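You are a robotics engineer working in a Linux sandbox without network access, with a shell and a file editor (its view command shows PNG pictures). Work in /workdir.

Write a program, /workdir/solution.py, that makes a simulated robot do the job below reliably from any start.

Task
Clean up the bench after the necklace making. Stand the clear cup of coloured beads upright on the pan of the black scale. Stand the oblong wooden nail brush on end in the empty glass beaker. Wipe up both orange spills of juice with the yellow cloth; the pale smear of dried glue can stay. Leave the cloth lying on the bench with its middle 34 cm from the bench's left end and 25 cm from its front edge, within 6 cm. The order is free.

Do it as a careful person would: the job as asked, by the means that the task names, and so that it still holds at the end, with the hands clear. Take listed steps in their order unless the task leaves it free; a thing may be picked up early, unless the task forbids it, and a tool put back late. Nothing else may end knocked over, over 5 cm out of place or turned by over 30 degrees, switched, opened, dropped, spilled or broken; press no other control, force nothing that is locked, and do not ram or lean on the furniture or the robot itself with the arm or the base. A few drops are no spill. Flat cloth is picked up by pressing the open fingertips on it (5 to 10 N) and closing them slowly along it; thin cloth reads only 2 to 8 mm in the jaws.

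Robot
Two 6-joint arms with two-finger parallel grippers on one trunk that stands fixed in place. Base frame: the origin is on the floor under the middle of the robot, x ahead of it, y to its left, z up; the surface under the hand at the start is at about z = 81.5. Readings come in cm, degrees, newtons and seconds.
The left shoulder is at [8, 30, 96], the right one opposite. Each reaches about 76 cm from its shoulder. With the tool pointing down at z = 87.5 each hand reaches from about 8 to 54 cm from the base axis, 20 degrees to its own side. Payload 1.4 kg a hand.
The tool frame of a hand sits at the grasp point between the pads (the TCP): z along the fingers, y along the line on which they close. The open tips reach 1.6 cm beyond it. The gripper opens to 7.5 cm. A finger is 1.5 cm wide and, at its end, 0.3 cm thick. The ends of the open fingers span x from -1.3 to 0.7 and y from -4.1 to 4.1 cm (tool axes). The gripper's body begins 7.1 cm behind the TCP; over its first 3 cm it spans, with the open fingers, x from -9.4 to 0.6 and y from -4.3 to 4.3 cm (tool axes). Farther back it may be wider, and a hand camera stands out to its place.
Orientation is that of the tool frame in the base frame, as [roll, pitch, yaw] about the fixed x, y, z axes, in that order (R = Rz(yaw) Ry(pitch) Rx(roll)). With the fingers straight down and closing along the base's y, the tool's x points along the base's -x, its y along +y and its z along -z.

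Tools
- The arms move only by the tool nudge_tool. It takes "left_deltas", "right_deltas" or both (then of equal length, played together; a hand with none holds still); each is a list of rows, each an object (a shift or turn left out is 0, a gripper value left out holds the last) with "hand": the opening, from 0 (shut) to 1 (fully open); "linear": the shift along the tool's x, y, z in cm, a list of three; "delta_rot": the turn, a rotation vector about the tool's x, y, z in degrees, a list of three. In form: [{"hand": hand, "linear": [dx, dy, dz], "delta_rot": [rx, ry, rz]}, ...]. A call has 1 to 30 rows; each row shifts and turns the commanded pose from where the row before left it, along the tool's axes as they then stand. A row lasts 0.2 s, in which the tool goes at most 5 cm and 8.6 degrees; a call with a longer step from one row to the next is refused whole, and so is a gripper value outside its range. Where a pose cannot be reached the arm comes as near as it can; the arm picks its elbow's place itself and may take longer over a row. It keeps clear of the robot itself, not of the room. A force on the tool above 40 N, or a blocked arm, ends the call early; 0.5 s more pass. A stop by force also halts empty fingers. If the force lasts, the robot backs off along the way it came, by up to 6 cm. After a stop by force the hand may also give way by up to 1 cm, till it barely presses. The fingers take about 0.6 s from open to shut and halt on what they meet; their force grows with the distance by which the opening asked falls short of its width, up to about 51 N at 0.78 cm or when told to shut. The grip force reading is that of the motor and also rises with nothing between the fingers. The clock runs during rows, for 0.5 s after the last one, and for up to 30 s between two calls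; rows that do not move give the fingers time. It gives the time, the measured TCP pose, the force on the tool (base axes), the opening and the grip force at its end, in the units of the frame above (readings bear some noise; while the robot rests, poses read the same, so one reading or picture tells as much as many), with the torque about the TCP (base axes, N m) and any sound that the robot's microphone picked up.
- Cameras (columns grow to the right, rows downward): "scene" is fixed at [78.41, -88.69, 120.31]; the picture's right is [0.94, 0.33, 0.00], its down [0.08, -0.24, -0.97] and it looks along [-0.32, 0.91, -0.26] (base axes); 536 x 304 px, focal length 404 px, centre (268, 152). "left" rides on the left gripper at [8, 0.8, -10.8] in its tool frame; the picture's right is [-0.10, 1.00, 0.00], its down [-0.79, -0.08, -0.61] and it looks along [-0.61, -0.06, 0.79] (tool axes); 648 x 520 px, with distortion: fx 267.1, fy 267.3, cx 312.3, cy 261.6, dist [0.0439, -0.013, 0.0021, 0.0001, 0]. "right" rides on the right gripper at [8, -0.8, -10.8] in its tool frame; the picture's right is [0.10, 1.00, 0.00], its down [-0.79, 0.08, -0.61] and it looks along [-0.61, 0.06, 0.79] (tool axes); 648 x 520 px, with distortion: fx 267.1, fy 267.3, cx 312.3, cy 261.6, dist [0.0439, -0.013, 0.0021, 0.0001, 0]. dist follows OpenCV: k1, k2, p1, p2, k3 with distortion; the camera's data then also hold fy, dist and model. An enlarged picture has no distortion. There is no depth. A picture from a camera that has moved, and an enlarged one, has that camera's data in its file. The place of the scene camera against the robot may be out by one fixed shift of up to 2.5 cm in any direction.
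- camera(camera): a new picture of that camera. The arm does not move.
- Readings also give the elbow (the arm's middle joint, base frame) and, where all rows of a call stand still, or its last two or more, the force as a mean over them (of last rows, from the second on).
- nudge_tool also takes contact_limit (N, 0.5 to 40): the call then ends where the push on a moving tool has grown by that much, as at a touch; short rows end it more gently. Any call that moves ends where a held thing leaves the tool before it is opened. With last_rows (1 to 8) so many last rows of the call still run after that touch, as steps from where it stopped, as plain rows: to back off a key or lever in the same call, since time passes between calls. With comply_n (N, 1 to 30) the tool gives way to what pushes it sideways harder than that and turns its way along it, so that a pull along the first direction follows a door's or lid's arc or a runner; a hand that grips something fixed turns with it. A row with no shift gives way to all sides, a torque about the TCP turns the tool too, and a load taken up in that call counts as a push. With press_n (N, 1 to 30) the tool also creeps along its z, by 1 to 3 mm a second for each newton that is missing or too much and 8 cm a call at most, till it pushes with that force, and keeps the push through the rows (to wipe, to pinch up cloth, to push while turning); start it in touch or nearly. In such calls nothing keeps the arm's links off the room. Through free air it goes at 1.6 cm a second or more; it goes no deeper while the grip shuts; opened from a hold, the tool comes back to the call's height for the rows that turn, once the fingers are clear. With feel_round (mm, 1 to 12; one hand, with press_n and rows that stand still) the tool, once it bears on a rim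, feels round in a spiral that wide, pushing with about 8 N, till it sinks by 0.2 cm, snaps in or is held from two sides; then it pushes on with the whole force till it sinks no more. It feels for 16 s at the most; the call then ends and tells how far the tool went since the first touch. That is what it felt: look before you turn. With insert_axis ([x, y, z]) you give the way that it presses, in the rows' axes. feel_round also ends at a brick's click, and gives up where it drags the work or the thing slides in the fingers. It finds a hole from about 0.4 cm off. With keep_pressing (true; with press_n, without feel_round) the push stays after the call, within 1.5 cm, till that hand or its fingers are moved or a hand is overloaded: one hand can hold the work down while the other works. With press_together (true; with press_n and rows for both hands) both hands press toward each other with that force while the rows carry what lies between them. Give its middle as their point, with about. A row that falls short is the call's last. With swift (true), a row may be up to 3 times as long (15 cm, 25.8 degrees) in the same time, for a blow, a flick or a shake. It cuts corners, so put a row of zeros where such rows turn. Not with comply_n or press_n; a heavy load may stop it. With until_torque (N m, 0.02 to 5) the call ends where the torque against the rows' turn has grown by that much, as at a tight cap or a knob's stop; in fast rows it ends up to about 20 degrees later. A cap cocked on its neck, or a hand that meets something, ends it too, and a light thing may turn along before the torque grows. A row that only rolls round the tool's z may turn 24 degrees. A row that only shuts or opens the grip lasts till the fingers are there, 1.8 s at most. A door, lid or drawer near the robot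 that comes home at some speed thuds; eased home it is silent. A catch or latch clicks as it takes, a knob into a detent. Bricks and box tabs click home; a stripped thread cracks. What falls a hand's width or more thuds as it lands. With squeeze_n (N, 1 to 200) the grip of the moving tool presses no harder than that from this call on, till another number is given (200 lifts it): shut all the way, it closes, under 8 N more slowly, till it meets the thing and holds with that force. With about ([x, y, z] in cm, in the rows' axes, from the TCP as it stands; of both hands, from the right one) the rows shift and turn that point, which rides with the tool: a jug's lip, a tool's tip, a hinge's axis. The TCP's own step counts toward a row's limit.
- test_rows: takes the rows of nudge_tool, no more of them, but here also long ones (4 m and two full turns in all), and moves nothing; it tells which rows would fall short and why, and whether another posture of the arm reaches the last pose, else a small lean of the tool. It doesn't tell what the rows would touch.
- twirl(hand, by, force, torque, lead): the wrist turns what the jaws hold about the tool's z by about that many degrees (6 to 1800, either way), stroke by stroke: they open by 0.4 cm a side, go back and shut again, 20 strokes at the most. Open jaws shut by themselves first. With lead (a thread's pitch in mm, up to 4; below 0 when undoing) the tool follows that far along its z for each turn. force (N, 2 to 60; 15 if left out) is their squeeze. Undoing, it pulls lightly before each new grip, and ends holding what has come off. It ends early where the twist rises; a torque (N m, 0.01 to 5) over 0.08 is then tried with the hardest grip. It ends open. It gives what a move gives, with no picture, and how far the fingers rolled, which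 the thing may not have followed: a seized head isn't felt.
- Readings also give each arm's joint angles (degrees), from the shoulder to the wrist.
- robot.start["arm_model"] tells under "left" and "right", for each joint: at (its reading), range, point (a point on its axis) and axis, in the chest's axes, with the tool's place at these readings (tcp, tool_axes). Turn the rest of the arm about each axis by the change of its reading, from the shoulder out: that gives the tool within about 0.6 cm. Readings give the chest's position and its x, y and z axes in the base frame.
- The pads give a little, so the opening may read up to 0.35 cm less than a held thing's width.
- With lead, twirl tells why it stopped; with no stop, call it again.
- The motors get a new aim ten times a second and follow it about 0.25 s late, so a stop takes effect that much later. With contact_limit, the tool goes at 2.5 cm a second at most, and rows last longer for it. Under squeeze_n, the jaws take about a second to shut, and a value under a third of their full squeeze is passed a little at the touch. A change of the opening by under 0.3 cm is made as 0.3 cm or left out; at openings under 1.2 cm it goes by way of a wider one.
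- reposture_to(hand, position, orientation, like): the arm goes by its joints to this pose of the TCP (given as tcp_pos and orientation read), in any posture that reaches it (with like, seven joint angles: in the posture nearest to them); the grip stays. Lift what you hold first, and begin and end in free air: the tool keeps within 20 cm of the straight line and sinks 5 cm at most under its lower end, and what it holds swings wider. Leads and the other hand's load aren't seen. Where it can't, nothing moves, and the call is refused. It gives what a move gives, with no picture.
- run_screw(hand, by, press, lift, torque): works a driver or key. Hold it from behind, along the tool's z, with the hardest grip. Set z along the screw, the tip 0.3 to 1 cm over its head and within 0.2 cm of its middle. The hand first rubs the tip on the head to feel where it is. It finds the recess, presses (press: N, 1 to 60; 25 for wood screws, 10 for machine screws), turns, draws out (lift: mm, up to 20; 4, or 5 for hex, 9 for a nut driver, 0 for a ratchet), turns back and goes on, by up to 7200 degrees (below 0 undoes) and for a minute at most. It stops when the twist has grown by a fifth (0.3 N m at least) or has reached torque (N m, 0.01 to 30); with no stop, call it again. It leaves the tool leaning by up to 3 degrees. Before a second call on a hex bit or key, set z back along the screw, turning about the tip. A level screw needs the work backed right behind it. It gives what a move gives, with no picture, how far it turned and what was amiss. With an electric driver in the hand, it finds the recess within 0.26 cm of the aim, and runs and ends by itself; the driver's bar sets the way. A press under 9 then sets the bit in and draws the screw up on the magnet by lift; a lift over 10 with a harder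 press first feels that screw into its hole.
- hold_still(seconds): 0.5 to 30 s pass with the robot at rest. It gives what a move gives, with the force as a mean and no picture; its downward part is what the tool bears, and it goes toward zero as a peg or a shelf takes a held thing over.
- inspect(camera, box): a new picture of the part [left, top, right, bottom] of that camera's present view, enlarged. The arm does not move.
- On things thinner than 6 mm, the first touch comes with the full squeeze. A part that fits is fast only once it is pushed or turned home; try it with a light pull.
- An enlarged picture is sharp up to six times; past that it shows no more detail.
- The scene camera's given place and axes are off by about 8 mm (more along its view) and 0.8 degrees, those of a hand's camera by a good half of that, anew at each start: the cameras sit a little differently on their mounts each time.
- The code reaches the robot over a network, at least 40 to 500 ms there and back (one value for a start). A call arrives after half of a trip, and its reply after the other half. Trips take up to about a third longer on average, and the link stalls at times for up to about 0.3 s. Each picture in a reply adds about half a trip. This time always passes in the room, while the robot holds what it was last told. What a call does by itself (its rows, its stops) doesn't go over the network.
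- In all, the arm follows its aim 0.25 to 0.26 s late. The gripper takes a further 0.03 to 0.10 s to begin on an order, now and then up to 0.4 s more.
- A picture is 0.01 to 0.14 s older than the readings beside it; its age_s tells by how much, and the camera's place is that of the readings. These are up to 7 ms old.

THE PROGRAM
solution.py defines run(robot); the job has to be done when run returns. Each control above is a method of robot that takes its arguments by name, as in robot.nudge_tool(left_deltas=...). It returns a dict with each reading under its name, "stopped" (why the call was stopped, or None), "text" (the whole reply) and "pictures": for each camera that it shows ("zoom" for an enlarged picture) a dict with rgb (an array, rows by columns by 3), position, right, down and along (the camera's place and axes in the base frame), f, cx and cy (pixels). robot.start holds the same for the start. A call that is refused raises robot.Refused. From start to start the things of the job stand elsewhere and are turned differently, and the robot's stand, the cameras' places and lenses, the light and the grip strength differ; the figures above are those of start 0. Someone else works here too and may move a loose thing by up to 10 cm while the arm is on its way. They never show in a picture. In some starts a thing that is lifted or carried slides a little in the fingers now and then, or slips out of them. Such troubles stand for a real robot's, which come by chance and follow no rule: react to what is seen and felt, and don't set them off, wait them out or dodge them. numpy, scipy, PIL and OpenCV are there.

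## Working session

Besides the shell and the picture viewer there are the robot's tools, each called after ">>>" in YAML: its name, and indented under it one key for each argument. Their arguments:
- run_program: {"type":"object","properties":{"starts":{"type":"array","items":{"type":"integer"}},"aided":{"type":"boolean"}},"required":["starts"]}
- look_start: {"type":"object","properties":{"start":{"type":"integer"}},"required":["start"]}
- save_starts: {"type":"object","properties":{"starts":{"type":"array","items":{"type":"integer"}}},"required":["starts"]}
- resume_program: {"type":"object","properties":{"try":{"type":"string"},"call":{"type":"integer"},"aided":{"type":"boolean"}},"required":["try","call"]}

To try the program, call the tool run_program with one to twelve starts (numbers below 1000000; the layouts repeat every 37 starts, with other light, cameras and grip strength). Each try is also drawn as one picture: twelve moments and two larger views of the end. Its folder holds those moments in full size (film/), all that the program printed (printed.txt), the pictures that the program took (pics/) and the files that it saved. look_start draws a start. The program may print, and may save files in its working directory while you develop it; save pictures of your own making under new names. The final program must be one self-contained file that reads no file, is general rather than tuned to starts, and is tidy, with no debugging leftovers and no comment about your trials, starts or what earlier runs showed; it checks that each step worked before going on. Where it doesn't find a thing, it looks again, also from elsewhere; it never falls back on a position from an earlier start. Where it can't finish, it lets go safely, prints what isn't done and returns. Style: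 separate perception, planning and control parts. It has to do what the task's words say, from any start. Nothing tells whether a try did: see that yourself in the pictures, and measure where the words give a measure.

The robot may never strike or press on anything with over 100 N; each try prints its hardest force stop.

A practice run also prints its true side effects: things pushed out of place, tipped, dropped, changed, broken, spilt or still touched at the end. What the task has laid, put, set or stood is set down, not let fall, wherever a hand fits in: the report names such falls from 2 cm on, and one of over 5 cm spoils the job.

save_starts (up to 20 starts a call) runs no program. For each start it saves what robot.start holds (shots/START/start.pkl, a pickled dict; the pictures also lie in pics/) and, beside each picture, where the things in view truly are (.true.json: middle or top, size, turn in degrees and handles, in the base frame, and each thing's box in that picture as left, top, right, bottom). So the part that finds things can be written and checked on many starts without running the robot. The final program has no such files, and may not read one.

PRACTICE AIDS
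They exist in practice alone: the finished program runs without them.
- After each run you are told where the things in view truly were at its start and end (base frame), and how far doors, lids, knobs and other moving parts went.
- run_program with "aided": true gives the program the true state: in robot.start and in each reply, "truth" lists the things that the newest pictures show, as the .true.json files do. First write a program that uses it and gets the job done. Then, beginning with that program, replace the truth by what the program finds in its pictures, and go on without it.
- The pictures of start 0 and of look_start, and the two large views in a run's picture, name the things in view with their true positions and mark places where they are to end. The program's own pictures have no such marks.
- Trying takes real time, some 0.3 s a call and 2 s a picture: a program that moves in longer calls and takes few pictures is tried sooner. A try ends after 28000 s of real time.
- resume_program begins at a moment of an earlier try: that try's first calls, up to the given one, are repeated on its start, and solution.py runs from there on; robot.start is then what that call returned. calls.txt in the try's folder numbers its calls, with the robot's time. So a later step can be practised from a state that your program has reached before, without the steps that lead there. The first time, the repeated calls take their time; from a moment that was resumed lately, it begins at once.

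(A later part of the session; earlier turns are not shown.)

>>> run_program:
  starts: [200048,200049,200050,200051,200052,200053,200054,200055,200056,200057,200058,200059]

```text
start 200048: the program ran to its end; ended at 271 s after 151 calls; force stops 0; side effects: none; picture: runs/069_start200048/film.png
truly, at the start (base frame, cm): bead cup middle [39.6, -20.1, 85.8], turned -83.0 degrees; kitchen scale pan top [61.8, -23.0, 83.3], turned -90.0 degrees; nail brush middle [45.6, 29.9, 83.2], turned 96.0 degrees; lab beaker middle [29.6, -21.8, 86.2], turned 164.0 degrees; cleaning cloth middle [56.2, 5.8, 81.6], its own corners [[43.9, 18.4, 81.6], [43.5, -5.5, 81.7], [67.7, -6.2, 81.6], [68.1, 17.7, 81.6]], 100% lying open; index card middle [32.0, 27.0, 81.6], turned -90.0 degrees; kitchen scale tare button middle [51.4, -28.5, 83.4], slid to -0.0 (shut 0.0, open 0.2); rubber stamp middle [53.0, 30.0, 85.4], turned -90.0 degrees; plywood offcut middle [52.0, -34.0, 81.8], turned -40.0 degrees; kitchen scale middle [60.0, -23.0, 82.4], turned -90.0 degrees; left spring contact middle [61.1, -43.2, 84.1], slid to -0.0 (shut 0.0, open 0.4); ink pad middle [70.0, 26.0, 82.3], turned -90.0 degrees; battery charger middle [66.0, -45.0, 82.9], turned -90.0 degrees; battery tester middle [57.0, -60.0, 82.9], turned -98.0 degrees; test key middle [59.2, -60.3, 84.4], slid to -0.0 (shut 0.0, open 0.2); plywood offcut middle [73.0, -12.0, 81.8], turned -110.0 degrees
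truly, at the end (base frame, cm): bead cup middle [59.7, -23.6, 87.6], turned -55.0 degrees; kitchen scale pan top [61.8, -23.0, 83.3], turned -90.0 degrees; nail brush middle [31.8, -26.5, 86.6], turned 4.0 degrees; lab beaker middle [31.8, -26.9, 86.2], turned 161.0 degrees; cleaning cloth middle [44.7, 8.1, 82.3], its own corners [[40.4, 10.5, 81.6], [39.0, 3.5, 82.6], [48.5, 0.1, 81.6], [47.0, 17.7, 81.6]], 28% lying open; index card middle [32.0, 27.0, 81.6], turned -90.0 degrees; plywood offcut middle [52.0, -34.0, 81.8], turned -40.0 degrees; battery tester middle [57.0, -60.0, 82.9], turned -98.0 degrees; rubber stamp middle [53.0, 30.0, 85.4], turned -90.0 degrees; test key middle [59.2, -60.3, 84.4], slid to -0.0 (shut 0.0, open 0.2); kitchen scale tare button middle [51.4, -28.5, 83.4], slid to -0.0 (shut 0.0, open 0.2); rechargeable battery middle [56.0, -70.2, 82.6], turned 0.0 degrees
truly, parts that move: kitchen scale tare button slides from 0 (shut) to 2 (open) mm: -0 at the start, -0 to -0 on the way, -0 at the end; left spring contact slides from 0 (shut) to 4 (open) mm: -0 at the start, -0 to -0 on the way, -0 at the end; test key slides from 0 (shut) to 2 (open) mm: -0 at the start, -0 to -0 on the way, -0 at the end; tester spring contact slides from 0 (shut) to 4 (open) mm: -0 at the start, -0 to -0 on the way, -0 at the end; right spring contact slides from 0 (shut) to 4 (open) mm: -0 at the start, -0 to -0 on the way, -0 at the end; charger switch turns from -12 (shut) to 12 (open) degrees: -12 at the start, -12 to -12 on the way, -12 at the end

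start 200049: the program ran to its end; ended at 415 s after 206 calls; force stops 0; side effects: none; picture: runs/069_start200049/film.png
truly, at the start (base frame, cm): bead cup middle [36.2, -23.3, 85.8], turned 164.0 degrees; kitchen scale pan top [61.8, -23.0, 83.3], turned -90.0 degrees; nail brush middle [45.9, 26.6, 83.2], turned -54.0 degrees; lab beaker middle [27.4, -12.0, 86.2], turned 129.0 degrees; cleaning cloth middle [56.2, 5.8, 81.6], its own corners [[43.9, 18.4, 81.6], [43.5, -5.5, 81.7], [67.7, -6.2, 81.6], [68.1, 17.7, 81.6]], 100% lying open; long workbench top [56.0, -45.0, 81.5], turned -90.0 degrees; kitchen scale tare button middle [51.4, -28.5, 83.4], slid to -0.0 (shut 0.0, open 0.2); plywood offcut middle [52.0, -34.0, 81.8], turned -40.0 degrees; index card middle [32.0, 27.0, 81.6], turned -90.0 degrees; kitchen scale middle [60.0, -23.0, 82.4], turned -90.0 degrees; rubber stamp middle [53.0, 30.0, 85.4], turned -90.0 degrees; right spring contact middle [61.1, -46.8, 84.1], slid to -0.0 (shut 0.0, open 0.4); battery charger middle [66.0, -45.0, 82.9], turned -90.0 degrees; ink pad middle [70.0, 26.0, 82.3], turned -90.0 degrees; plywood offcut middle [73.0, -12.0, 81.8], turned -110.0 degrees; battery tester middle [57.0, -60.0, 82.9], turned -98.0 degrees
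truly, at the end (base frame, cm): bead cup middle [60.7, -22.6, 87.6], turned 130.0 degrees; kitchen scale pan top [61.8, -23.0, 83.3], turned -90.0 degrees; nail brush middle [27.6, -11.4, 86.6], turned 112.0 degrees; lab beaker middle [27.4, -12.0, 86.2], turned 129.0 degrees; cleaning cloth middle [44.5, 5.2, 82.3], its own corners [[39.4, 6.8, 81.6], [39.2, 3.8, 82.6], [45.8, -2.8, 81.6], [47.6, 13.4, 81.6]], 25% lying open; long workbench top [56.0, -45.0, 81.5], turned -90.0 degrees; index card middle [32.0, 27.0, 81.6], turned -90.0 degrees; plywood offcut middle [52.0, -34.0, 81.8], turned -40.0 degrees; battery tester middle [57.0, -60.0, 82.9], turned -98.0 degrees; kitchen scale tare button middle [51.4, -28.5, 83.4], slid to -0.0 (shut 0.0, open 0.2); rubber stamp middle [53.0, 30.0, 85.4], turned -90.0 degrees; test key middle [59.2, -60.3, 84.4], slid to -0.0 (shut 0.0, open 0.2); rechargeable battery middle [56.0, -70.2, 82.6], turned 0.0 degrees
truly, parts that move: kitchen scale tare button slides from 0 (shut) to 2 (open) mm: -0 at the start, -0 to -0 on the way, -0 at the end; right spring contact slides from 0 (shut) to 4 (open) mm: -0 at the start, -0 to -0 on the way, -0 at the end; test key slides from 0 (shut) to 2 (open) mm: -0 at the start, -0 to -0 on the way, -0 at the end; left spring contact slides from 0 (shut) to 4 (open) mm: -0 at the start, -0 to -0 on the way, -0 at the end; charger switch turns from -12 (shut) to 12 (open) degrees: -12 at the start, -12 to -12 on the way, -12 at the end; tester spring contact slides from 0 (shut) to 4 (open) mm: -0 at the start, -0 to -0 on the way, -0 at the end; tools drawer slides from 0 (shut) to 350 (open) mm: 0 at the start, 0 to 0 on the way, 0 at the end

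start 200050: the program ran to its end; ended at 343 s after 176 calls; force stops 0; side effects: none; picture: runs/069_start200050/film.png
truly, at the start (base frame, cm): bead cup middle [32.0, -10.7, 85.8], turned -6.0 degrees; kitchen scale pan top [61.8, -23.0, 83.3], turned -90.0 degrees; nail brush middle [44.2, 26.3, 83.2], turned -92.0 degrees; lab beaker middle [33.7, -22.8, 86.2], turned 21.0 degrees; cleaning cloth middle [56.2, 5.8, 81.6], its own corners [[43.9, 18.4, 81.6], [43.5, -5.5, 81.7], [67.7, -6.2, 81.6], [68.1, 17.7, 81.6]], 100% lying open; long workbench top [56.0, -45.0, 81.5], turned -90.0 degrees; index card middle [32.0, 27.0, 81.6], turned -90.0 degrees; kitchen scale tare button middle [51.4, -28.5, 83.4], slid to -0.0 (shut 0.0, open 0.2); rubber stamp middle [53.0, 30.0, 85.4], turned -90.0 degrees; plywood offcut middle [52.0, -34.0, 81.8], turned -40.0 degrees; kitchen scale middle [60.0, -23.0, 82.4], turned -90.0 degrees; ink pad middle [70.0, 26.0, 82.3], turned -90.0 degrees; battery charger middle [66.0, -45.0, 82.9], turned -90.0 degrees; charger switch middle [69.5, -47.7, 84.6], turned to -12.0 degrees (shut -12.0, open 12.0); battery tester middle [57.0, -60.0, 82.9], turned -98.0 degrees; test key middle [59.2, -60.3, 84.4], slid to -0.0 (shut 0.0, open 0.2)
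truly, at the end (base frame, cm): bead cup middle [59.8, -23.4, 87.6], turned 0.0 degrees; kitchen scale pan top [61.8, -23.0, 83.3], turned -90.0 degrees; nail brush middle [33.9, -22.1, 86.6], turned -65.0 degrees; lab beaker middle [33.8, -22.7, 86.2], turned 22.0 degrees; cleaning cloth middle [43.8, 3.6, 82.4], its own corners [[40.2, 6.7, 83.4], [38.3, 4.8, 83.3], [42.2, -3.7, 81.6], [48.1, 11.6, 81.6]], 24% lying open; long workbench top [56.0, -45.0, 81.5], turned -90.0 degrees; index card middle [32.0, 27.0, 81.6], turned -90.0 degrees; plywood offcut middle [52.0, -34.0, 81.8], turned -40.0 degrees; battery tester middle [57.0, -60.0, 82.9], turned -98.0 degrees; rubber stamp middle [53.0, 30.0, 85.4], turned -90.0 degrees; kitchen scale tare button middle [51.4, -28.5, 83.4], slid to -0.0 (shut 0.0, open 0.2); test key middle [59.2, -60.3, 84.4], slid to -0.0 (shut 0.0, open 0.2); rechargeable battery middle [56.0, -70.2, 82.6], turned 0.0 degrees
truly, parts that move: kitchen scale tare button slides from 0 (shut) to 2 (open) mm: -0 at the start, -0 to -0 on the way, -0 at the end; charger switch turns from -12 (shut) to 12 (open) degrees: -12 at the start, -12 to -12 on the way, -12 at the end; test key slides from 0 (shut) to 2 (open) mm: -0 at the start, -0 to -0 on the way, -0 at the end; left spring contact slides from 0 (shut) to 4 (open) mm: -0 at the start, -0 to -0 on the way, -0 at the end; right spring contact slides from 0 (shut) to 4 (open) mm: -0 at the start, -0 to -0 on the way, -0 at the end; tester spring contact slides from 0 (shut) to 4 (open) mm: -0 at the start, -0 to -0 on the way, -0 at the end; tools drawer slides from 0 (shut) to 350 (open) mm: 0 at the start, 0 to 0 on the way, 0 at the end
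Planning anew: the brush has moved.

start 200051: the program ran to its end; ended at 343 s after 159 calls; force stops 0; side effects: none; picture: runs/069_start200051/film.png
truly, at the start (base frame, cm): bead cup middle [35.8, -9.7, 85.8], turned -85.0 degrees; kitchen scale pan top [61.8, -23.0, 83.3], turned -90.0 degrees; nail brush middle [43.5, 26.9, 83.2], turned 149.0 degrees; lab beaker middle [33.4, -22.9, 86.2], turned 20.0 degrees; cleaning cloth middle [56.2, 5.8, 81.6], its own corners [[43.9, 18.4, 81.6], [43.5, -5.5, 81.7], [67.7, -6.2, 81.6], [68.1, 17.7, 81.6]], 100% lying open; index card middle [32.0, 27.0, 81.6], turned -90.0 degrees; kitchen scale tare button middle [51.4, -28.5, 83.4], slid to -0.0 (shut 0.0, open 0.2); rubber stamp middle [53.0, 30.0, 85.4], turned -90.0 degrees; plywood offcut middle [52.0, -34.0, 81.8], turned -40.0 degrees; kitchen scale middle [60.0, -23.0, 82.4], turned -90.0 degrees; left spring contact middle [61.1, -43.2, 84.1], slid to -0.0 (shut 0.0, open 0.4); ink pad middle [70.0, 26.0, 82.3], turned -90.0 degrees; battery charger middle [66.0, -45.0, 82.9], turned -90.0 degrees; battery tester middle [57.0, -60.0, 82.9], turned -98.0 degrees; test key middle [59.2, -60.3, 84.4], slid to -0.0 (shut 0.0, open 0.2); plywood offcut middle [73.0, -12.0, 81.8], turned -110.0 degrees
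truly, at the end (base frame, cm): bead cup middle [60.4, -22.6, 87.6], turned -132.0 degrees; kitchen scale pan top [61.8, -23.0, 83.3], turned -90.0 degrees; nail brush middle [33.8, -23.2, 86.6], turned -64.0 degrees; lab beaker middle [33.5, -22.8, 86.2], turned 21.0 degrees; cleaning cloth middle [45.8, 7.2, 82.3], its own corners [[40.2, 9.5, 81.6], [38.7, 5.8, 81.6], [49.8, -1.3, 81.6], [51.1, 15.9, 81.6]], 33% lying open; index card middle [32.0, 27.0, 81.6], turned -90.0 degrees; plywood offcut middle [52.0, -34.0, 81.8], turned -40.0 degrees; rubber stamp middle [53.0, 30.0, 85.4], turned -90.0 degrees; battery tester middle [57.0, -60.0, 82.9], turned -98.0 degrees; kitchen scale tare button middle [51.4, -28.5, 83.4], slid to -0.0 (shut 0.0, open 0.2); test key middle [59.2, -60.3, 84.4], slid to -0.0 (shut 0.0, open 0.2); rechargeable battery middle [56.0, -70.2, 82.6], turned 0.0 degrees; left spring contact middle [61.1, -43.2, 84.1], slid to -0.0 (shut 0.0, open 0.4)
truly, parts that move: kitchen scale tare button slides from 0 (shut) to 2 (open) mm: -0 at the start, -0 to -0 on the way, -0 at the end; left spring contact slides from 0 (shut) to 4 (open) mm: -0 at the start, -0 to -0 on the way, -0 at the end; test key slides from 0 (shut) to 2 (open) mm: -0 at the start, -0 to -0 on the way, -0 at the end; right spring contact slides from 0 (shut) to 4 (open) mm: -0 at the start, -0 to -0 on the way, -0 at the end; charger switch turns from -12 (shut) to 12 (open) degrees: -12 at the start, -12 to -12 on the way, -12 at the end; tester spring contact slides from 0 (shut) to 4 (open) mm: -0 at the start, -0 to -0 on the way, -0 at the end; tools drawer slides from 0 (shut) to 350 (open) mm: 0 at the start, 0 to 0 on the way, 0 at the end

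start 200052: the program ran to its end; ended at 300 s after 161 calls; force stops 0; side effects: none; picture: runs/069_start200052/film.png
truly, at the start (base frame, cm): bead cup middle [42.7, -19.1, 85.8], turned -8.0 degrees; kitchen scale pan top [61.8, -23.0, 83.3], turned -90.0 degrees; nail brush middle [43.6, 28.9, 83.2], turned -16.0 degrees; lab beaker middle [24.4, -17.2, 86.2], turned 62.0 degrees; cleaning cloth middle [56.2, 5.8, 81.6], its own corners [[43.9, 18.4, 81.6], [43.5, -5.5, 81.7], [67.7, -6.2, 81.6], [68.1, 17.7, 81.6]], 100% lying open; index card middle [32.0, 27.0, 81.6], turned -90.0 degrees; kitchen scale tare button middle [51.4, -28.5, 83.4], slid to -0.0 (shut 0.0, open 0.2); rubber stamp middle [53.0, 30.0, 85.4], turned -90.0 degrees; plywood offcut middle [52.0, -34.0, 81.8], turned -40.0 degrees; kitchen scale middle [60.0, -23.0, 82.4], turned -90.0 degrees; ink pad middle [70.0, 26.0, 82.3], turned -90.0 degrees; battery charger middle [66.0, -45.0, 82.9], turned -90.0 degrees; battery tester middle [57.0, -60.0, 82.9], turned -98.0 degrees; test key middle [59.2, -60.3, 84.4], slid to -0.0 (shut 0.0, open 0.2); plywood offcut middle [73.0, -12.0, 81.8], turned -110.0 degrees; tools drawer middle [36.2, 8.0, 55.4], slid to 0.0 (shut 0.0, open 35.0)
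truly, at the end (base frame, cm): bead cup middle [60.2, -22.7, 87.6], turned -47.0 degrees; kitchen scale pan top [61.8, -23.0, 83.3], turned -90.0 degrees; nail brush middle [24.5, -17.6, 86.6], turned 96.0 degrees; lab beaker middle [24.4, -17.2, 86.2], turned 61.0 degrees; cleaning cloth middle [45.9, 7.2, 82.3], its own corners [[40.8, 7.1, 81.6], [40.4, 4.0, 81.6], [48.2, -3.1, 81.6], [49.1, 19.5, 81.6]], 36% lying open; index card middle [32.0, 27.0, 81.6], turned -90.0 degrees; plywood offcut middle [52.0, -34.0, 81.8], turned -40.0 degrees; rubber stamp middle [53.0, 30.0, 85.4], turned -90.0 degrees; battery tester middle [57.0, -60.0, 82.9], turned -98.0 degrees; test key middle [59.2, -60.3, 84.4], slid to -0.0 (shut 0.0, open 0.2); kitchen scale tare button middle [51.4, -28.5, 83.4], slid to -0.0 (shut 0.0, open 0.2); rechargeable battery middle [56.0, -70.2, 82.6], turned 0.0 degrees
truly, parts that move: kitchen scale tare button slides from 0 (shut) to 2 (open) mm: -0 at the start, -0 to -0 on the way, -0 at the end; test key slides from 0 (shut) to 2 (open) mm: -0 at the start, -0 to -0 on the way, -0 at the end; tools drawer slides from 0 (shut) to 350 (open) mm: 0 at the start, 0 to 0 on the way, 0 at the end; right spring contact slides from 0 (shut) to 4 (open) mm: -0 at the start, -0 to -0 on the way, -0 at the end; left spring contact slides from 0 (shut) to 4 (open) mm: -0 at the start, -0 to -0 on the way, -0 at the end; charger switch turns from -12 (shut) to 12 (open) degrees: -12 at the start, -12 to -12 on the way, -12 at the end; tester spring contact slides from 0 (shut) to 4 (open) mm: -0 at the start, -0 to -0 on the way, -0 at the end

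start 200053: the program ran to its end; ended at 261 s after 144 calls; force stops 0; side effects: none; picture: runs/069_start200053/film.png
truly, at the start (base frame, cm): bead cup middle [41.5, -23.0, 85.8], turned 53.0 degrees; kitchen scale pan top [61.8, -23.0, 83.3], turned -90.0 degrees; nail brush middle [42.7, 26.7, 83.2], turned 68.0 degrees; lab beaker middle [27.2, -16.8, 86.2], turned -85.0 degrees; cleaning cloth middle [56.2, 5.8, 81.6], its own corners [[43.9, 18.4, 81.6], [43.5, -5.5, 81.7], [67.7, -6.2, 81.6], [68.1, 17.7, 81.6]], 100% lying open; long workbench top [56.0, -45.0, 81.5], turned -90.0 degrees; index card middle [32.0, 27.0, 81.6], turned -90.0 degrees; rubber stamp middle [53.0, 30.0, 85.4], turned -90.0 degrees; plywood offcut middle [52.0, -34.0, 81.8], turned -40.0 degrees; ink pad middle [70.0, 26.0, 82.3], turned -90.0 degrees; kitchen scale middle [60.0, -23.0, 82.4], turned -90.0 degrees; tester spring contact middle [52.1, -59.3, 84.1], slid to -0.0 (shut 0.0, open 0.4); battery charger middle [66.0, -45.0, 82.9], turned -90.0 degrees; battery tester middle [57.0, -60.0, 82.9], turned -98.0 degrees; test key middle [59.2, -60.3, 84.4], slid to -0.0 (shut 0.0, open 0.2); charger switch middle [69.5, -47.7, 84.6], turned to -12.0 degrees (shut -12.0, open 12.0)
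truly, at the end (base frame, cm): bead cup middle [60.5, -22.8, 87.6], turned 31.0 degrees; kitchen scale pan top [61.8, -23.0, 83.3], turned -90.0 degrees; nail brush middle [27.3, -16.5, 86.6], turned 109.0 degrees; lab beaker middle [27.2, -16.8, 86.2], turned -85.0 degrees; cleaning cloth middle [44.7, 8.0, 82.4], its own corners [[39.3, 9.1, 81.6], [39.0, 6.0, 81.6], [49.5, 0.8, 81.6], [42.0, 20.4, 81.6]], 33% lying open; long workbench top [56.0, -45.0, 81.5], turned -90.0 degrees; index card middle [32.0, 27.0, 81.6], turned -90.0 degrees; plywood offcut middle [52.0, -34.0, 81.8], turned -40.0 degrees; rubber stamp middle [53.0, 30.0, 85.4], turned -90.0 degrees; battery tester middle [57.0, -60.0, 82.9], turned -98.0 degrees; kitchen scale tare button middle [51.4, -28.5, 83.4], slid to -0.0 (shut 0.0, open 0.2); test key middle [59.2, -60.3, 84.4], slid to -0.0 (shut 0.0, open 0.2); rechargeable battery middle [56.0, -70.2, 82.6], turned 0.0 degrees
truly, parts that move: tester spring contact slides from 0 (shut) to 4 (open) mm: -0 at the start, -0 to -0 on the way, -0 at the end; test key slides from 0 (shut) to 2 (open) mm: -0 at the start, -0 to -0 on the way, -0 at the end; charger switch turns from -12 (shut) to 12 (open) degrees: -12 at the start, -12 to -12 on the way, -12 at the end; kitchen scale tare button slides from 0 (shut) to 2 (open) mm: -0 at the start, -0 to -0 on the way, -0 at the end; left spring contact slides from 0 (shut) to 4 (open) mm: -0 at the start, -0 to -0 on the way, -0 at the end; right spring contact slides from 0 (shut) to 4 (open) mm: -0 at the start, -0 to -0 on the way, -0 at the end

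start 200054: the program ran to its end; ended at 335 s after 161 calls; force stops 0; side effects: none; picture: runs/069_start200054/film.png
truly, at the start (base frame, cm): bead cup middle [39.1, -23.3, 85.8], turned 86.0 degrees; kitchen scale pan top [61.8, -38.0, 83.3], turned -90.0 degrees; nail brush middle [42.4, 11.8, 83.2], turned -37.0 degrees; lab beaker middle [31.6, -21.2, 86.2], turned -48.0 degrees; cleaning cloth middle [56.2, -9.2, 81.6], its own corners [[43.9, 3.4, 81.6], [43.5, -20.5, 81.7], [67.7, -21.2, 81.6], [68.1, 2.7, 81.6]], 100% lying open; long workbench top [56.0, -60.0, 81.5], turned -90.0 degrees; kitchen scale middle [60.0, -38.0, 82.4], turned -90.0 degrees; kitchen scale tare button middle [51.4, -43.5, 83.4], slid to -0.0 (shut 0.0, open 0.2); plywood offcut middle [52.0, -49.0, 81.8], turned -40.0 degrees; rubber stamp middle [53.0, 15.0, 85.4], turned -90.0 degrees; index card middle [32.0, 12.0, 81.6], turned -90.0 degrees; plywood offcut middle [73.0, -27.0, 81.8], turned -110.0 degrees; battery charger middle [66.0, -60.0, 82.9], turned -90.0 degrees; ink pad middle [70.0, 11.0, 82.3], turned -90.0 degrees
truly, at the end (base frame, cm): bead cup middle [60.6, -37.2, 87.6], turned 47.0 degrees; kitchen scale pan top [61.8, -38.0, 83.3], turned -90.0 degrees; nail brush middle [31.6, -21.6, 86.6], turned 115.0 degrees; lab beaker middle [31.3, -21.2, 86.2], turned -51.0 degrees; cleaning cloth middle [44.5, -6.7, 82.3], its own corners [[40.1, -7.5, 82.6], [39.2, -9.5, 83.0], [47.1, -15.6, 81.6], [42.6, 5.0, 81.6]], 32% lying open; long workbench top [56.0, -60.0, 81.5], turned -90.0 degrees; plywood offcut middle [52.0, -49.0, 81.8], turned -40.0 degrees
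truly, parts that move: kitchen scale tare button slides from 0 (shut) to 2 (open) mm: -0 at the start, -0 to -0 on the way, -0 at the end; left spring contact slides from 0 (shut) to 4 (open) mm: -0 at the start, -0 to -0 on the way, -0 at the end; right spring contact slides from 0 (shut) to 4 (open) mm: -0 at the start, -0 to -0 on the way, -0 at the end; tester spring contact slides from 0 (shut) to 4 (open) mm: -0 at the start, -0 to -0 on the way, -0 at the end; test key slides from 0 (shut) to 2 (open) mm: -0 at the start, -0 to -0 on the way, -0 at the end; charger switch turns from -12 (shut) to 12 (open) degrees: -12 at the start, -12 to -12 on the way, -12 at the end

start 200055: the program ran to its end; ended at 258 s after 140 calls; force stops 0; side effects: none; picture: runs/069_start200055/film.png
truly, at the start (base frame, cm): bead cup middle [41.4, -17.1, 85.8], turned 20.0 degrees; kitchen scale pan top [61.8, -23.0, 83.3], turned -90.0 degrees; nail brush middle [46.8, 30.0, 83.2], turned -70.0 degrees; lab beaker middle [24.0, -19.4, 86.2], turned -82.0 degrees; cleaning cloth middle [56.2, 5.8, 81.6], its own corners [[43.9, 18.4, 81.6], [43.5, -5.5, 81.7], [67.7, -6.2, 81.6], [68.1, 17.7, 81.6]], 100% lying open; long workbench top [56.0, -45.0, 81.5], turned -90.0 degrees; index card middle [32.0, 27.0, 81.6], turned -90.0 degrees; kitchen scale tare button middle [51.4, -28.5, 83.4], slid to -0.0 (shut 0.0, open 0.2); rubber stamp middle [53.0, 30.0, 85.4], turned -90.0 degrees; plywood offcut middle [52.0, -34.0, 81.8], turned -40.0 degrees; kitchen scale middle [60.0, -23.0, 82.4], turned -90.0 degrees; ink pad middle [70.0, 26.0, 82.3], turned -90.0 degrees; battery charger middle [66.0, -45.0, 82.9], turned -90.0 degrees; battery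 tester middle [57.0, -60.0, 82.9], turned -98.0 degrees; test key middle [59.2, -60.3, 84.4], slid to -0.0 (shut 0.0, open 0.2); plywood offcut middle [73.0, -12.0, 81.8], turned -110.0 degrees
truly, at the end (base frame, cm): bead cup middle [59.8, -22.6, 87.6], turned -21.0 degrees; kitchen scale pan top [61.8, -23.0, 83.3], turned -90.0 degrees; nail brush middle [24.0, -19.2, 86.6], turned 93.0 degrees; lab beaker middle [23.9, -19.4, 86.2], turned -82.0 degrees; cleaning cloth middle [45.2, 6.4, 82.3], its own corners [[40.2, 9.0, 81.6], [39.2, 6.3, 82.8], [46.1, -3.6, 81.6], [52.2, 11.8, 81.6]], 29% lying open; long workbench top [56.0, -45.0, 81.5], turned -90.0 degrees; index card middle [32.0, 27.0, 81.6], turned -90.0 degrees; plywood offcut middle [52.0, -34.0, 81.8], turned -40.0 degrees; battery tester middle [57.0, -60.0, 82.9], turned -98.0 degrees; kitchen scale tare button middle [51.4, -28.5, 83.4], slid to -0.0 (shut 0.0, open 0.2); rubber stamp middle [53.0, 30.0, 85.4], turned -90.0 degrees; test key middle [59.2, -60.3, 84.4], slid to -0.0 (shut 0.0, open 0.2); rechargeable battery middle [56.0, -70.2, 82.6], turned 0.0 degrees
truly, parts that move: kitchen scale tare button slides from 0 (shut) to 2 (open) mm: -0 at the start, -0 to -0 on the way, -0 at the end; test key slides from 0 (shut) to 2 (open) mm: -0 at the start, -0 to -0 on the way, -0 at the end; left spring contact slides from 0 (shut) to 4 (open) mm: -0 at the start, -0 to -0 on the way, -0 at the end; right spring contact slides from 0 (shut) to 4 (open) mm: -0 at the start, -0 to -0 on the way, -0 at the end; charger switch turns from -12 (shut) to 12 (open) degrees: -12 at the start, -12 to -12 on the way, -12 at the end; tester spring contact slides from 0 (shut) to 4 (open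) mm: -0 at the start, -0 to -0 on the way, -0 at the end

start 200056: the program ran to its end; ended at 267 s after 152 calls; force stops 0; side effects: none; picture: runs/069_start200056/film.png
truly, at the start (base frame, cm): bead cup middle [40.0, -12.8, 85.8], turned 85.0 degrees; kitchen scale pan top [61.8, -23.0, 83.3], turned -90.0 degrees; nail brush middle [44.2, 24.4, 83.2], turned 91.0 degrees; lab beaker middle [31.4, -23.6, 86.2], turned -119.0 degrees; cleaning cloth middle [56.2, 5.8, 81.6], its own corners [[43.9, 18.4, 81.6], [43.5, -5.5, 81.7], [67.7, -6.2, 81.6], [68.1, 17.7, 81.6]], 100% lying open; long workbench top [56.0, -45.0, 81.5], turned -90.0 degrees; index card middle [32.0, 27.0, 81.6], turned -90.0 degrees; kitchen scale tare button middle [51.4, -28.5, 83.4], slid to -0.0 (shut 0.0, open 0.2); rubber stamp middle [53.0, 30.0, 85.4], turned -90.0 degrees; plywood offcut middle [52.0, -34.0, 81.8], turned -40.0 degrees; kitchen scale middle [60.0, -23.0, 82.4], turned -90.0 degrees; ink pad middle [70.0, 26.0, 82.3], turned -90.0 degrees; battery charger middle [66.0, -45.0, 82.9], turned -90.0 degrees; battery tester middle [57.0, -60.0, 82.9], turned -98.0 degrees; test key middle [59.2, -60.3, 84.4], slid to -0.0 (shut 0.0, open 0.2); plywood offcut middle [73.0, -12.0, 81.8], turned -110.0 degrees
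truly, at the end (base frame, cm): bead cup middle [61.0, -23.1, 87.6], turned 99.0 degrees; kitchen scale pan top [61.8, -23.0, 83.3], turned -90.0 degrees; nail brush middle [31.5, -24.3, 86.6], turned -65.0 degrees; lab beaker middle [31.3, -23.6, 86.2], turned -120.0 degrees; cleaning cloth middle [44.9, 8.3, 82.3], its own corners [[40.2, 8.6, 82.3], [39.0, 5.0, 82.8], [49.6, 2.5, 81.6], [43.9, 20.3, 81.6]], 28% lying open; long workbench top [56.0, -45.0, 81.5], turned -90.0 degrees; index card middle [32.0, 27.0, 81.6], turned -90.0 degrees; tester spring contact middle [52.1, -59.3, 84.1], slid to -0.0 (shut 0.0, open 0.4); plywood offcut middle [52.0, -34.0, 81.8], turned -40.0 degrees; battery tester middle [57.0, -60.0, 82.9], turned -98.0 degrees; kitchen scale tare button middle [51.4, -28.5, 83.4], slid to -0.0 (shut 0.0, open 0.2); rubber stamp middle [53.0, 30.0, 85.4], turned -90.0 degrees; test key middle [59.2, -60.3, 84.4], slid to -0.0 (shut 0.0, open 0.2); rechargeable battery middle [56.0, -70.2, 82.6], turned 0.0 degrees
truly, parts that move: kitchen scale tare button slides from 0 (shut) to 2 (open) mm: -0 at the start, -0 to -0 on the way, -0 at the end; test key slides from 0 (shut) to 2 (open) mm: -0 at the start, -0 to -0 on the way, -0 at the end; left spring contact slides from 0 (shut) to 4 (open) mm: -0 at the start, -0 to -0 on the way, -0 at the end; right spring contact slides from 0 (shut) to 4 (open) mm: -0 at the start, -0 to -0 on the way, -0 at the end; charger switch turns from -12 (shut) to 12 (open) degrees: -12 at the start, -12 to -12 on the way, -12 at the end; tester spring contact slides from 0 (shut) to 4 (open) mm: -0 at the start, -0 to -0 on the way, -0 at the end; tools drawer slides from 0 (shut) to 350 (open) mm: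 0 at the start, 0 to 0 on the way, 0 at the end

start 200057: the program ran to its end; ended at 395 s after 192 calls; force stops 0; side effects: none; picture: runs/069_start200057/film.png
truly, at the start (base frame, cm): bead cup middle [40.6, -32.6, 85.8], turned -73.0 degrees; kitchen scale pan top [61.8, -33.0, 83.3], turned -90.0 degrees; nail brush middle [42.9, 20.8, 83.2], turned -16.0 degrees; lab beaker middle [35.7, -18.9, 86.2], turned -15.0 degrees; cleaning cloth middle [56.2, -4.2, 81.6], its own corners [[43.9, 8.4, 81.6], [43.5, -15.5, 81.7], [67.7, -16.2, 81.6], [68.1, 7.7, 81.6]], 100% lying open; index card middle [32.0, 17.0, 81.6], turned -90.0 degrees; rubber stamp middle [53.0, 20.0, 85.4], turned -90.0 degrees; plywood offcut middle [52.0, -44.0, 81.8], turned -40.0 degrees; kitchen scale tare button middle [51.4, -38.5, 83.4], slid to -0.0 (shut 0.0, open 0.2); ink pad middle [70.0, 16.0, 82.3], turned -90.0 degrees; rechargeable battery middle [56.0, -80.2, 82.6], turned 0.0 degrees; battery tray middle [56.0, -84.0, 82.4], turned -90.0 degrees; rechargeable battery middle [56.0, -84.2, 82.6], turned 0.0 degrees; kitchen scale middle [60.0, -33.0, 82.4], turned -90.0 degrees; rechargeable battery middle [56.0, -88.2, 82.6], turned 0.0 degrees
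truly, at the end (base frame, cm): bead cup middle [60.8, -32.9, 87.6], turned -100.0 degrees; kitchen scale pan top [61.8, -33.0, 83.3], turned -90.0 degrees; nail brush middle [36.6, -19.0, 86.6], turned -55.0 degrees; lab beaker middle [35.8, -18.7, 86.2], turned -14.0 degrees; cleaning cloth middle [46.4, -3.8, 82.8], its own corners [[42.2, -2.5, 84.8], [38.6, -3.2, 82.9], [43.3, -11.2, 81.6], [53.8, -2.1, 81.6]], 22% lying open; long workbench top [56.0, -55.0, 81.5], turned -90.0 degrees; plywood offcut middle [52.0, -44.0, 81.8], turned -40.0 degrees; kitchen scale tare button middle [51.4, -38.5, 83.4], slid to -0.0 (shut 0.0, open 0.2); index card middle [32.0, 17.0, 81.6], turned -90.0 degrees
truly, parts that move: kitchen scale tare button slides from 0 (shut) to 2 (open) mm: -0 at the start, -0 to -0 on the way, -0 at the end; left spring contact slides from 0 (shut) to 4 (open) mm: -0 at the start, -0 to -0 on the way, -0 at the end; right spring contact slides from 0 (shut) to 4 (open) mm: -0 at the start, -0 to -0 on the way, -0 at the end; charger switch turns from -12 (shut) to 12 (open) degrees: -12 at the start, -12 to -12 on the way, -12 at the end; tester spring contact slides from 0 (shut) to 4 (open) mm: -0 at the start, -0 to -0 on the way, -0 at the end; test key slides from 0 (shut) to 2 (open) mm: -0 at the start, -0 to -0 on the way, -0 at the end

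start 200058: the program ran to its end; ended at 398 s after 194 calls; force stops 0; side effects: none; picture: runs/069_start200058/film.png
truly, at the start (base frame, cm): bead cup middle [40.5, -41.3, 85.8], turned -88.0 degrees; kitchen scale pan top [61.8, -38.0, 83.3], turned -90.0 degrees; nail brush middle [44.6, 19.9, 83.2], turned 94.0 degrees; lab beaker middle [33.0, -24.6, 86.2], turned 29.0 degrees; cleaning cloth middle [56.2, -9.2, 81.6], its own corners [[43.9, 3.4, 81.6], [43.5, -20.5, 81.7], [67.7, -21.2, 81.6], [68.1, 2.7, 81.6]], 100% lying open; long workbench top [56.0, -60.0, 81.5], turned -90.0 degrees; rubber stamp middle [53.0, 15.0, 85.4], turned -90.0 degrees; index card middle [32.0, 12.0, 81.6], turned -90.0 degrees; plywood offcut middle [52.0, -49.0, 81.8], turned -40.0 degrees; ink pad middle [70.0, 11.0, 82.3], turned -90.0 degrees; rechargeable battery middle [56.0, -85.2, 82.6], turned 0.0 degrees; battery charger middle [66.0, -60.0, 82.9], turned -90.0 degrees; kitchen scale middle [60.0, -38.0, 82.4], turned -90.0 degrees; battery tray middle [56.0, -89.0, 82.4], turned -90.0 degrees; rechargeable battery middle [56.0, -89.2, 82.6], turned 0.0 degrees; charger switch middle [69.5, -62.7, 84.6], turned to -12.0 degrees (shut -12.0, open 12.0)
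truly, at the end (base frame, cm): bead cup middle [60.5, -37.6, 87.6], turned -101.0 degrees; kitchen scale pan top [61.8, -38.0, 83.3], turned -90.0 degrees; nail brush middle [33.0, -25.3, 86.6], turned -74.0 degrees; lab beaker middle [33.0, -24.6, 86.2], turned 29.0 degrees; cleaning cloth middle [44.4, -11.1, 82.6], its own corners [[40.3, -10.4, 82.2], [38.1, -11.0, 83.7], [40.1, -19.7, 81.6], [51.3, -2.7, 81.6]], 31% lying open; long workbench top [56.0, -60.0, 81.5], turned -90.0 degrees; plywood offcut middle [52.0, -49.0, 81.8], turned -40.0 degrees
truly, parts that move: charger switch turns from -12 (shut) to 12 (open) degrees: -12 at the start, -12 to -12 on the way, -12 at the end; kitchen scale tare button slides from 0 (shut) to 2 (open) mm: -0 at the start, -0 to -0 on the way, -0 at the end; left spring contact slides from 0 (shut) to 4 (open) mm: -0 at the start, -0 to -0 on the way, -0 at the end; right spring contact slides from 0 (shut) to 4 (open) mm: -0 at the start, -0 to -0 on the way, -0 at the end; tester spring contact slides from 0 (shut) to 4 (open) mm: -0 at the start, -0 to -0 on the way, -0 at the end; test key slides from 0 (shut) to 2 (open) mm: -0 at the start, -0 to -0 on the way, -0 at the end

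start 200059: the program ran to its end; ended at 256 s after 150 calls; force stops 0; side effects: none; picture: runs/069_start200059/film.png
truly, at the start (base frame, cm): bead cup middle [40.4, -26.8, 85.8], turned -80.0 degrees; kitchen scale pan top [61.8, -23.0, 83.3], turned -90.0 degrees; nail brush middle [46.6, 30.0, 83.2], turned -78.0 degrees; lab beaker middle [27.5, -17.4, 86.2], turned -173.0 degrees; cleaning cloth middle [56.2, 5.8, 81.6], its own corners [[43.9, 18.4, 81.6], [43.5, -5.5, 81.7], [67.7, -6.2, 81.6], [68.1, 17.7, 81.6]], 100% lying open; long workbench top [56.0, -45.0, 81.5], turned -90.0 degrees; index card middle [32.0, 27.0, 81.6], turned -90.0 degrees; rubber stamp middle [53.0, 30.0, 85.4], turned -90.0 degrees; battery tester middle [57.0, -60.0, 82.9], turned -98.0 degrees; plywood offcut middle [52.0, -34.0, 81.8], turned -40.0 degrees; ink pad middle [70.0, 26.0, 82.3], turned -90.0 degrees; battery tray middle [56.0, -74.0, 82.4], turned -90.0 degrees; kitchen scale tare button middle [51.4, -28.5, 83.4], slid to -0.0 (shut 0.0, open 0.2); rechargeable battery middle [56.0, -78.2, 82.6], turned 0.0 degrees; battery charger middle [66.0, -45.0, 82.9], turned -90.0 degrees; failed print middle [61.0, -83.0, 82.3], turned -90.0 degrees
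truly, at the end (base frame, cm): bead cup middle [60.8, -23.0, 87.6], turned -104.0 degrees; kitchen scale pan top [61.8, -23.0, 83.3], turned -90.0 degrees; nail brush middle [27.3, -17.1, 86.6], turned 113.0 degrees; lab beaker middle [27.5, -17.3, 86.2], turned -173.0 degrees; cleaning cloth middle [44.4, 7.8, 82.3], its own corners [[41.3, 11.7, 83.1], [38.8, 8.4, 81.6], [47.6, 0.3, 81.6], [45.2, 18.3, 81.6]], 28% lying open; index card middle [32.0, 27.0, 81.6], turned -90.0 degrees; plywood offcut middle [52.0, -34.0, 81.8], turned -40.0 degrees; battery tester middle [57.0, -60.0, 82.9], turned -98.0 degrees; rubber stamp middle [53.0, 30.0, 85.4], turned -90.0 degrees; kitchen scale tare button middle [51.4, -28.5, 83.4], slid to -0.0 (shut 0.0, open 0.2); test key middle [59.2, -60.3, 84.4], slid to -0.0 (shut 0.0, open 0.2); rechargeable battery middle [56.0, -70.2, 82.6], turned 0.0 degrees
truly, parts that move: kitchen scale tare button slides from 0 (shut) to 2 (open) mm: -0 at the start, -0 to -0 on the way, -0 at the end; test key slides from 0 (shut) to 2 (open) mm: -0 at the start, -0 to -0 on the way, -0 at the end; left spring contact slides from 0 (shut) to 4 (open) mm: -0 at the start, -0 to -0 on the way, -0 at the end; right spring contact slides from 0 (shut) to 4 (open) mm: -0 at the start, -0 to -0 on the way, -0 at the end; charger switch turns from -12 (shut) to 12 (open) degrees: -12 at the start, -12 to -12 on the way, -12 at the end; tester spring contact slides from 0 (shut) to 4 (open) mm: -0 at the start, -0 to -0 on the way, -0 at the end
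```

```bash
cd /workdir; cat runs/069_*/printed.txt; python dev/endg.py 069
```

```text
Planning anew: the brush has moved.
```

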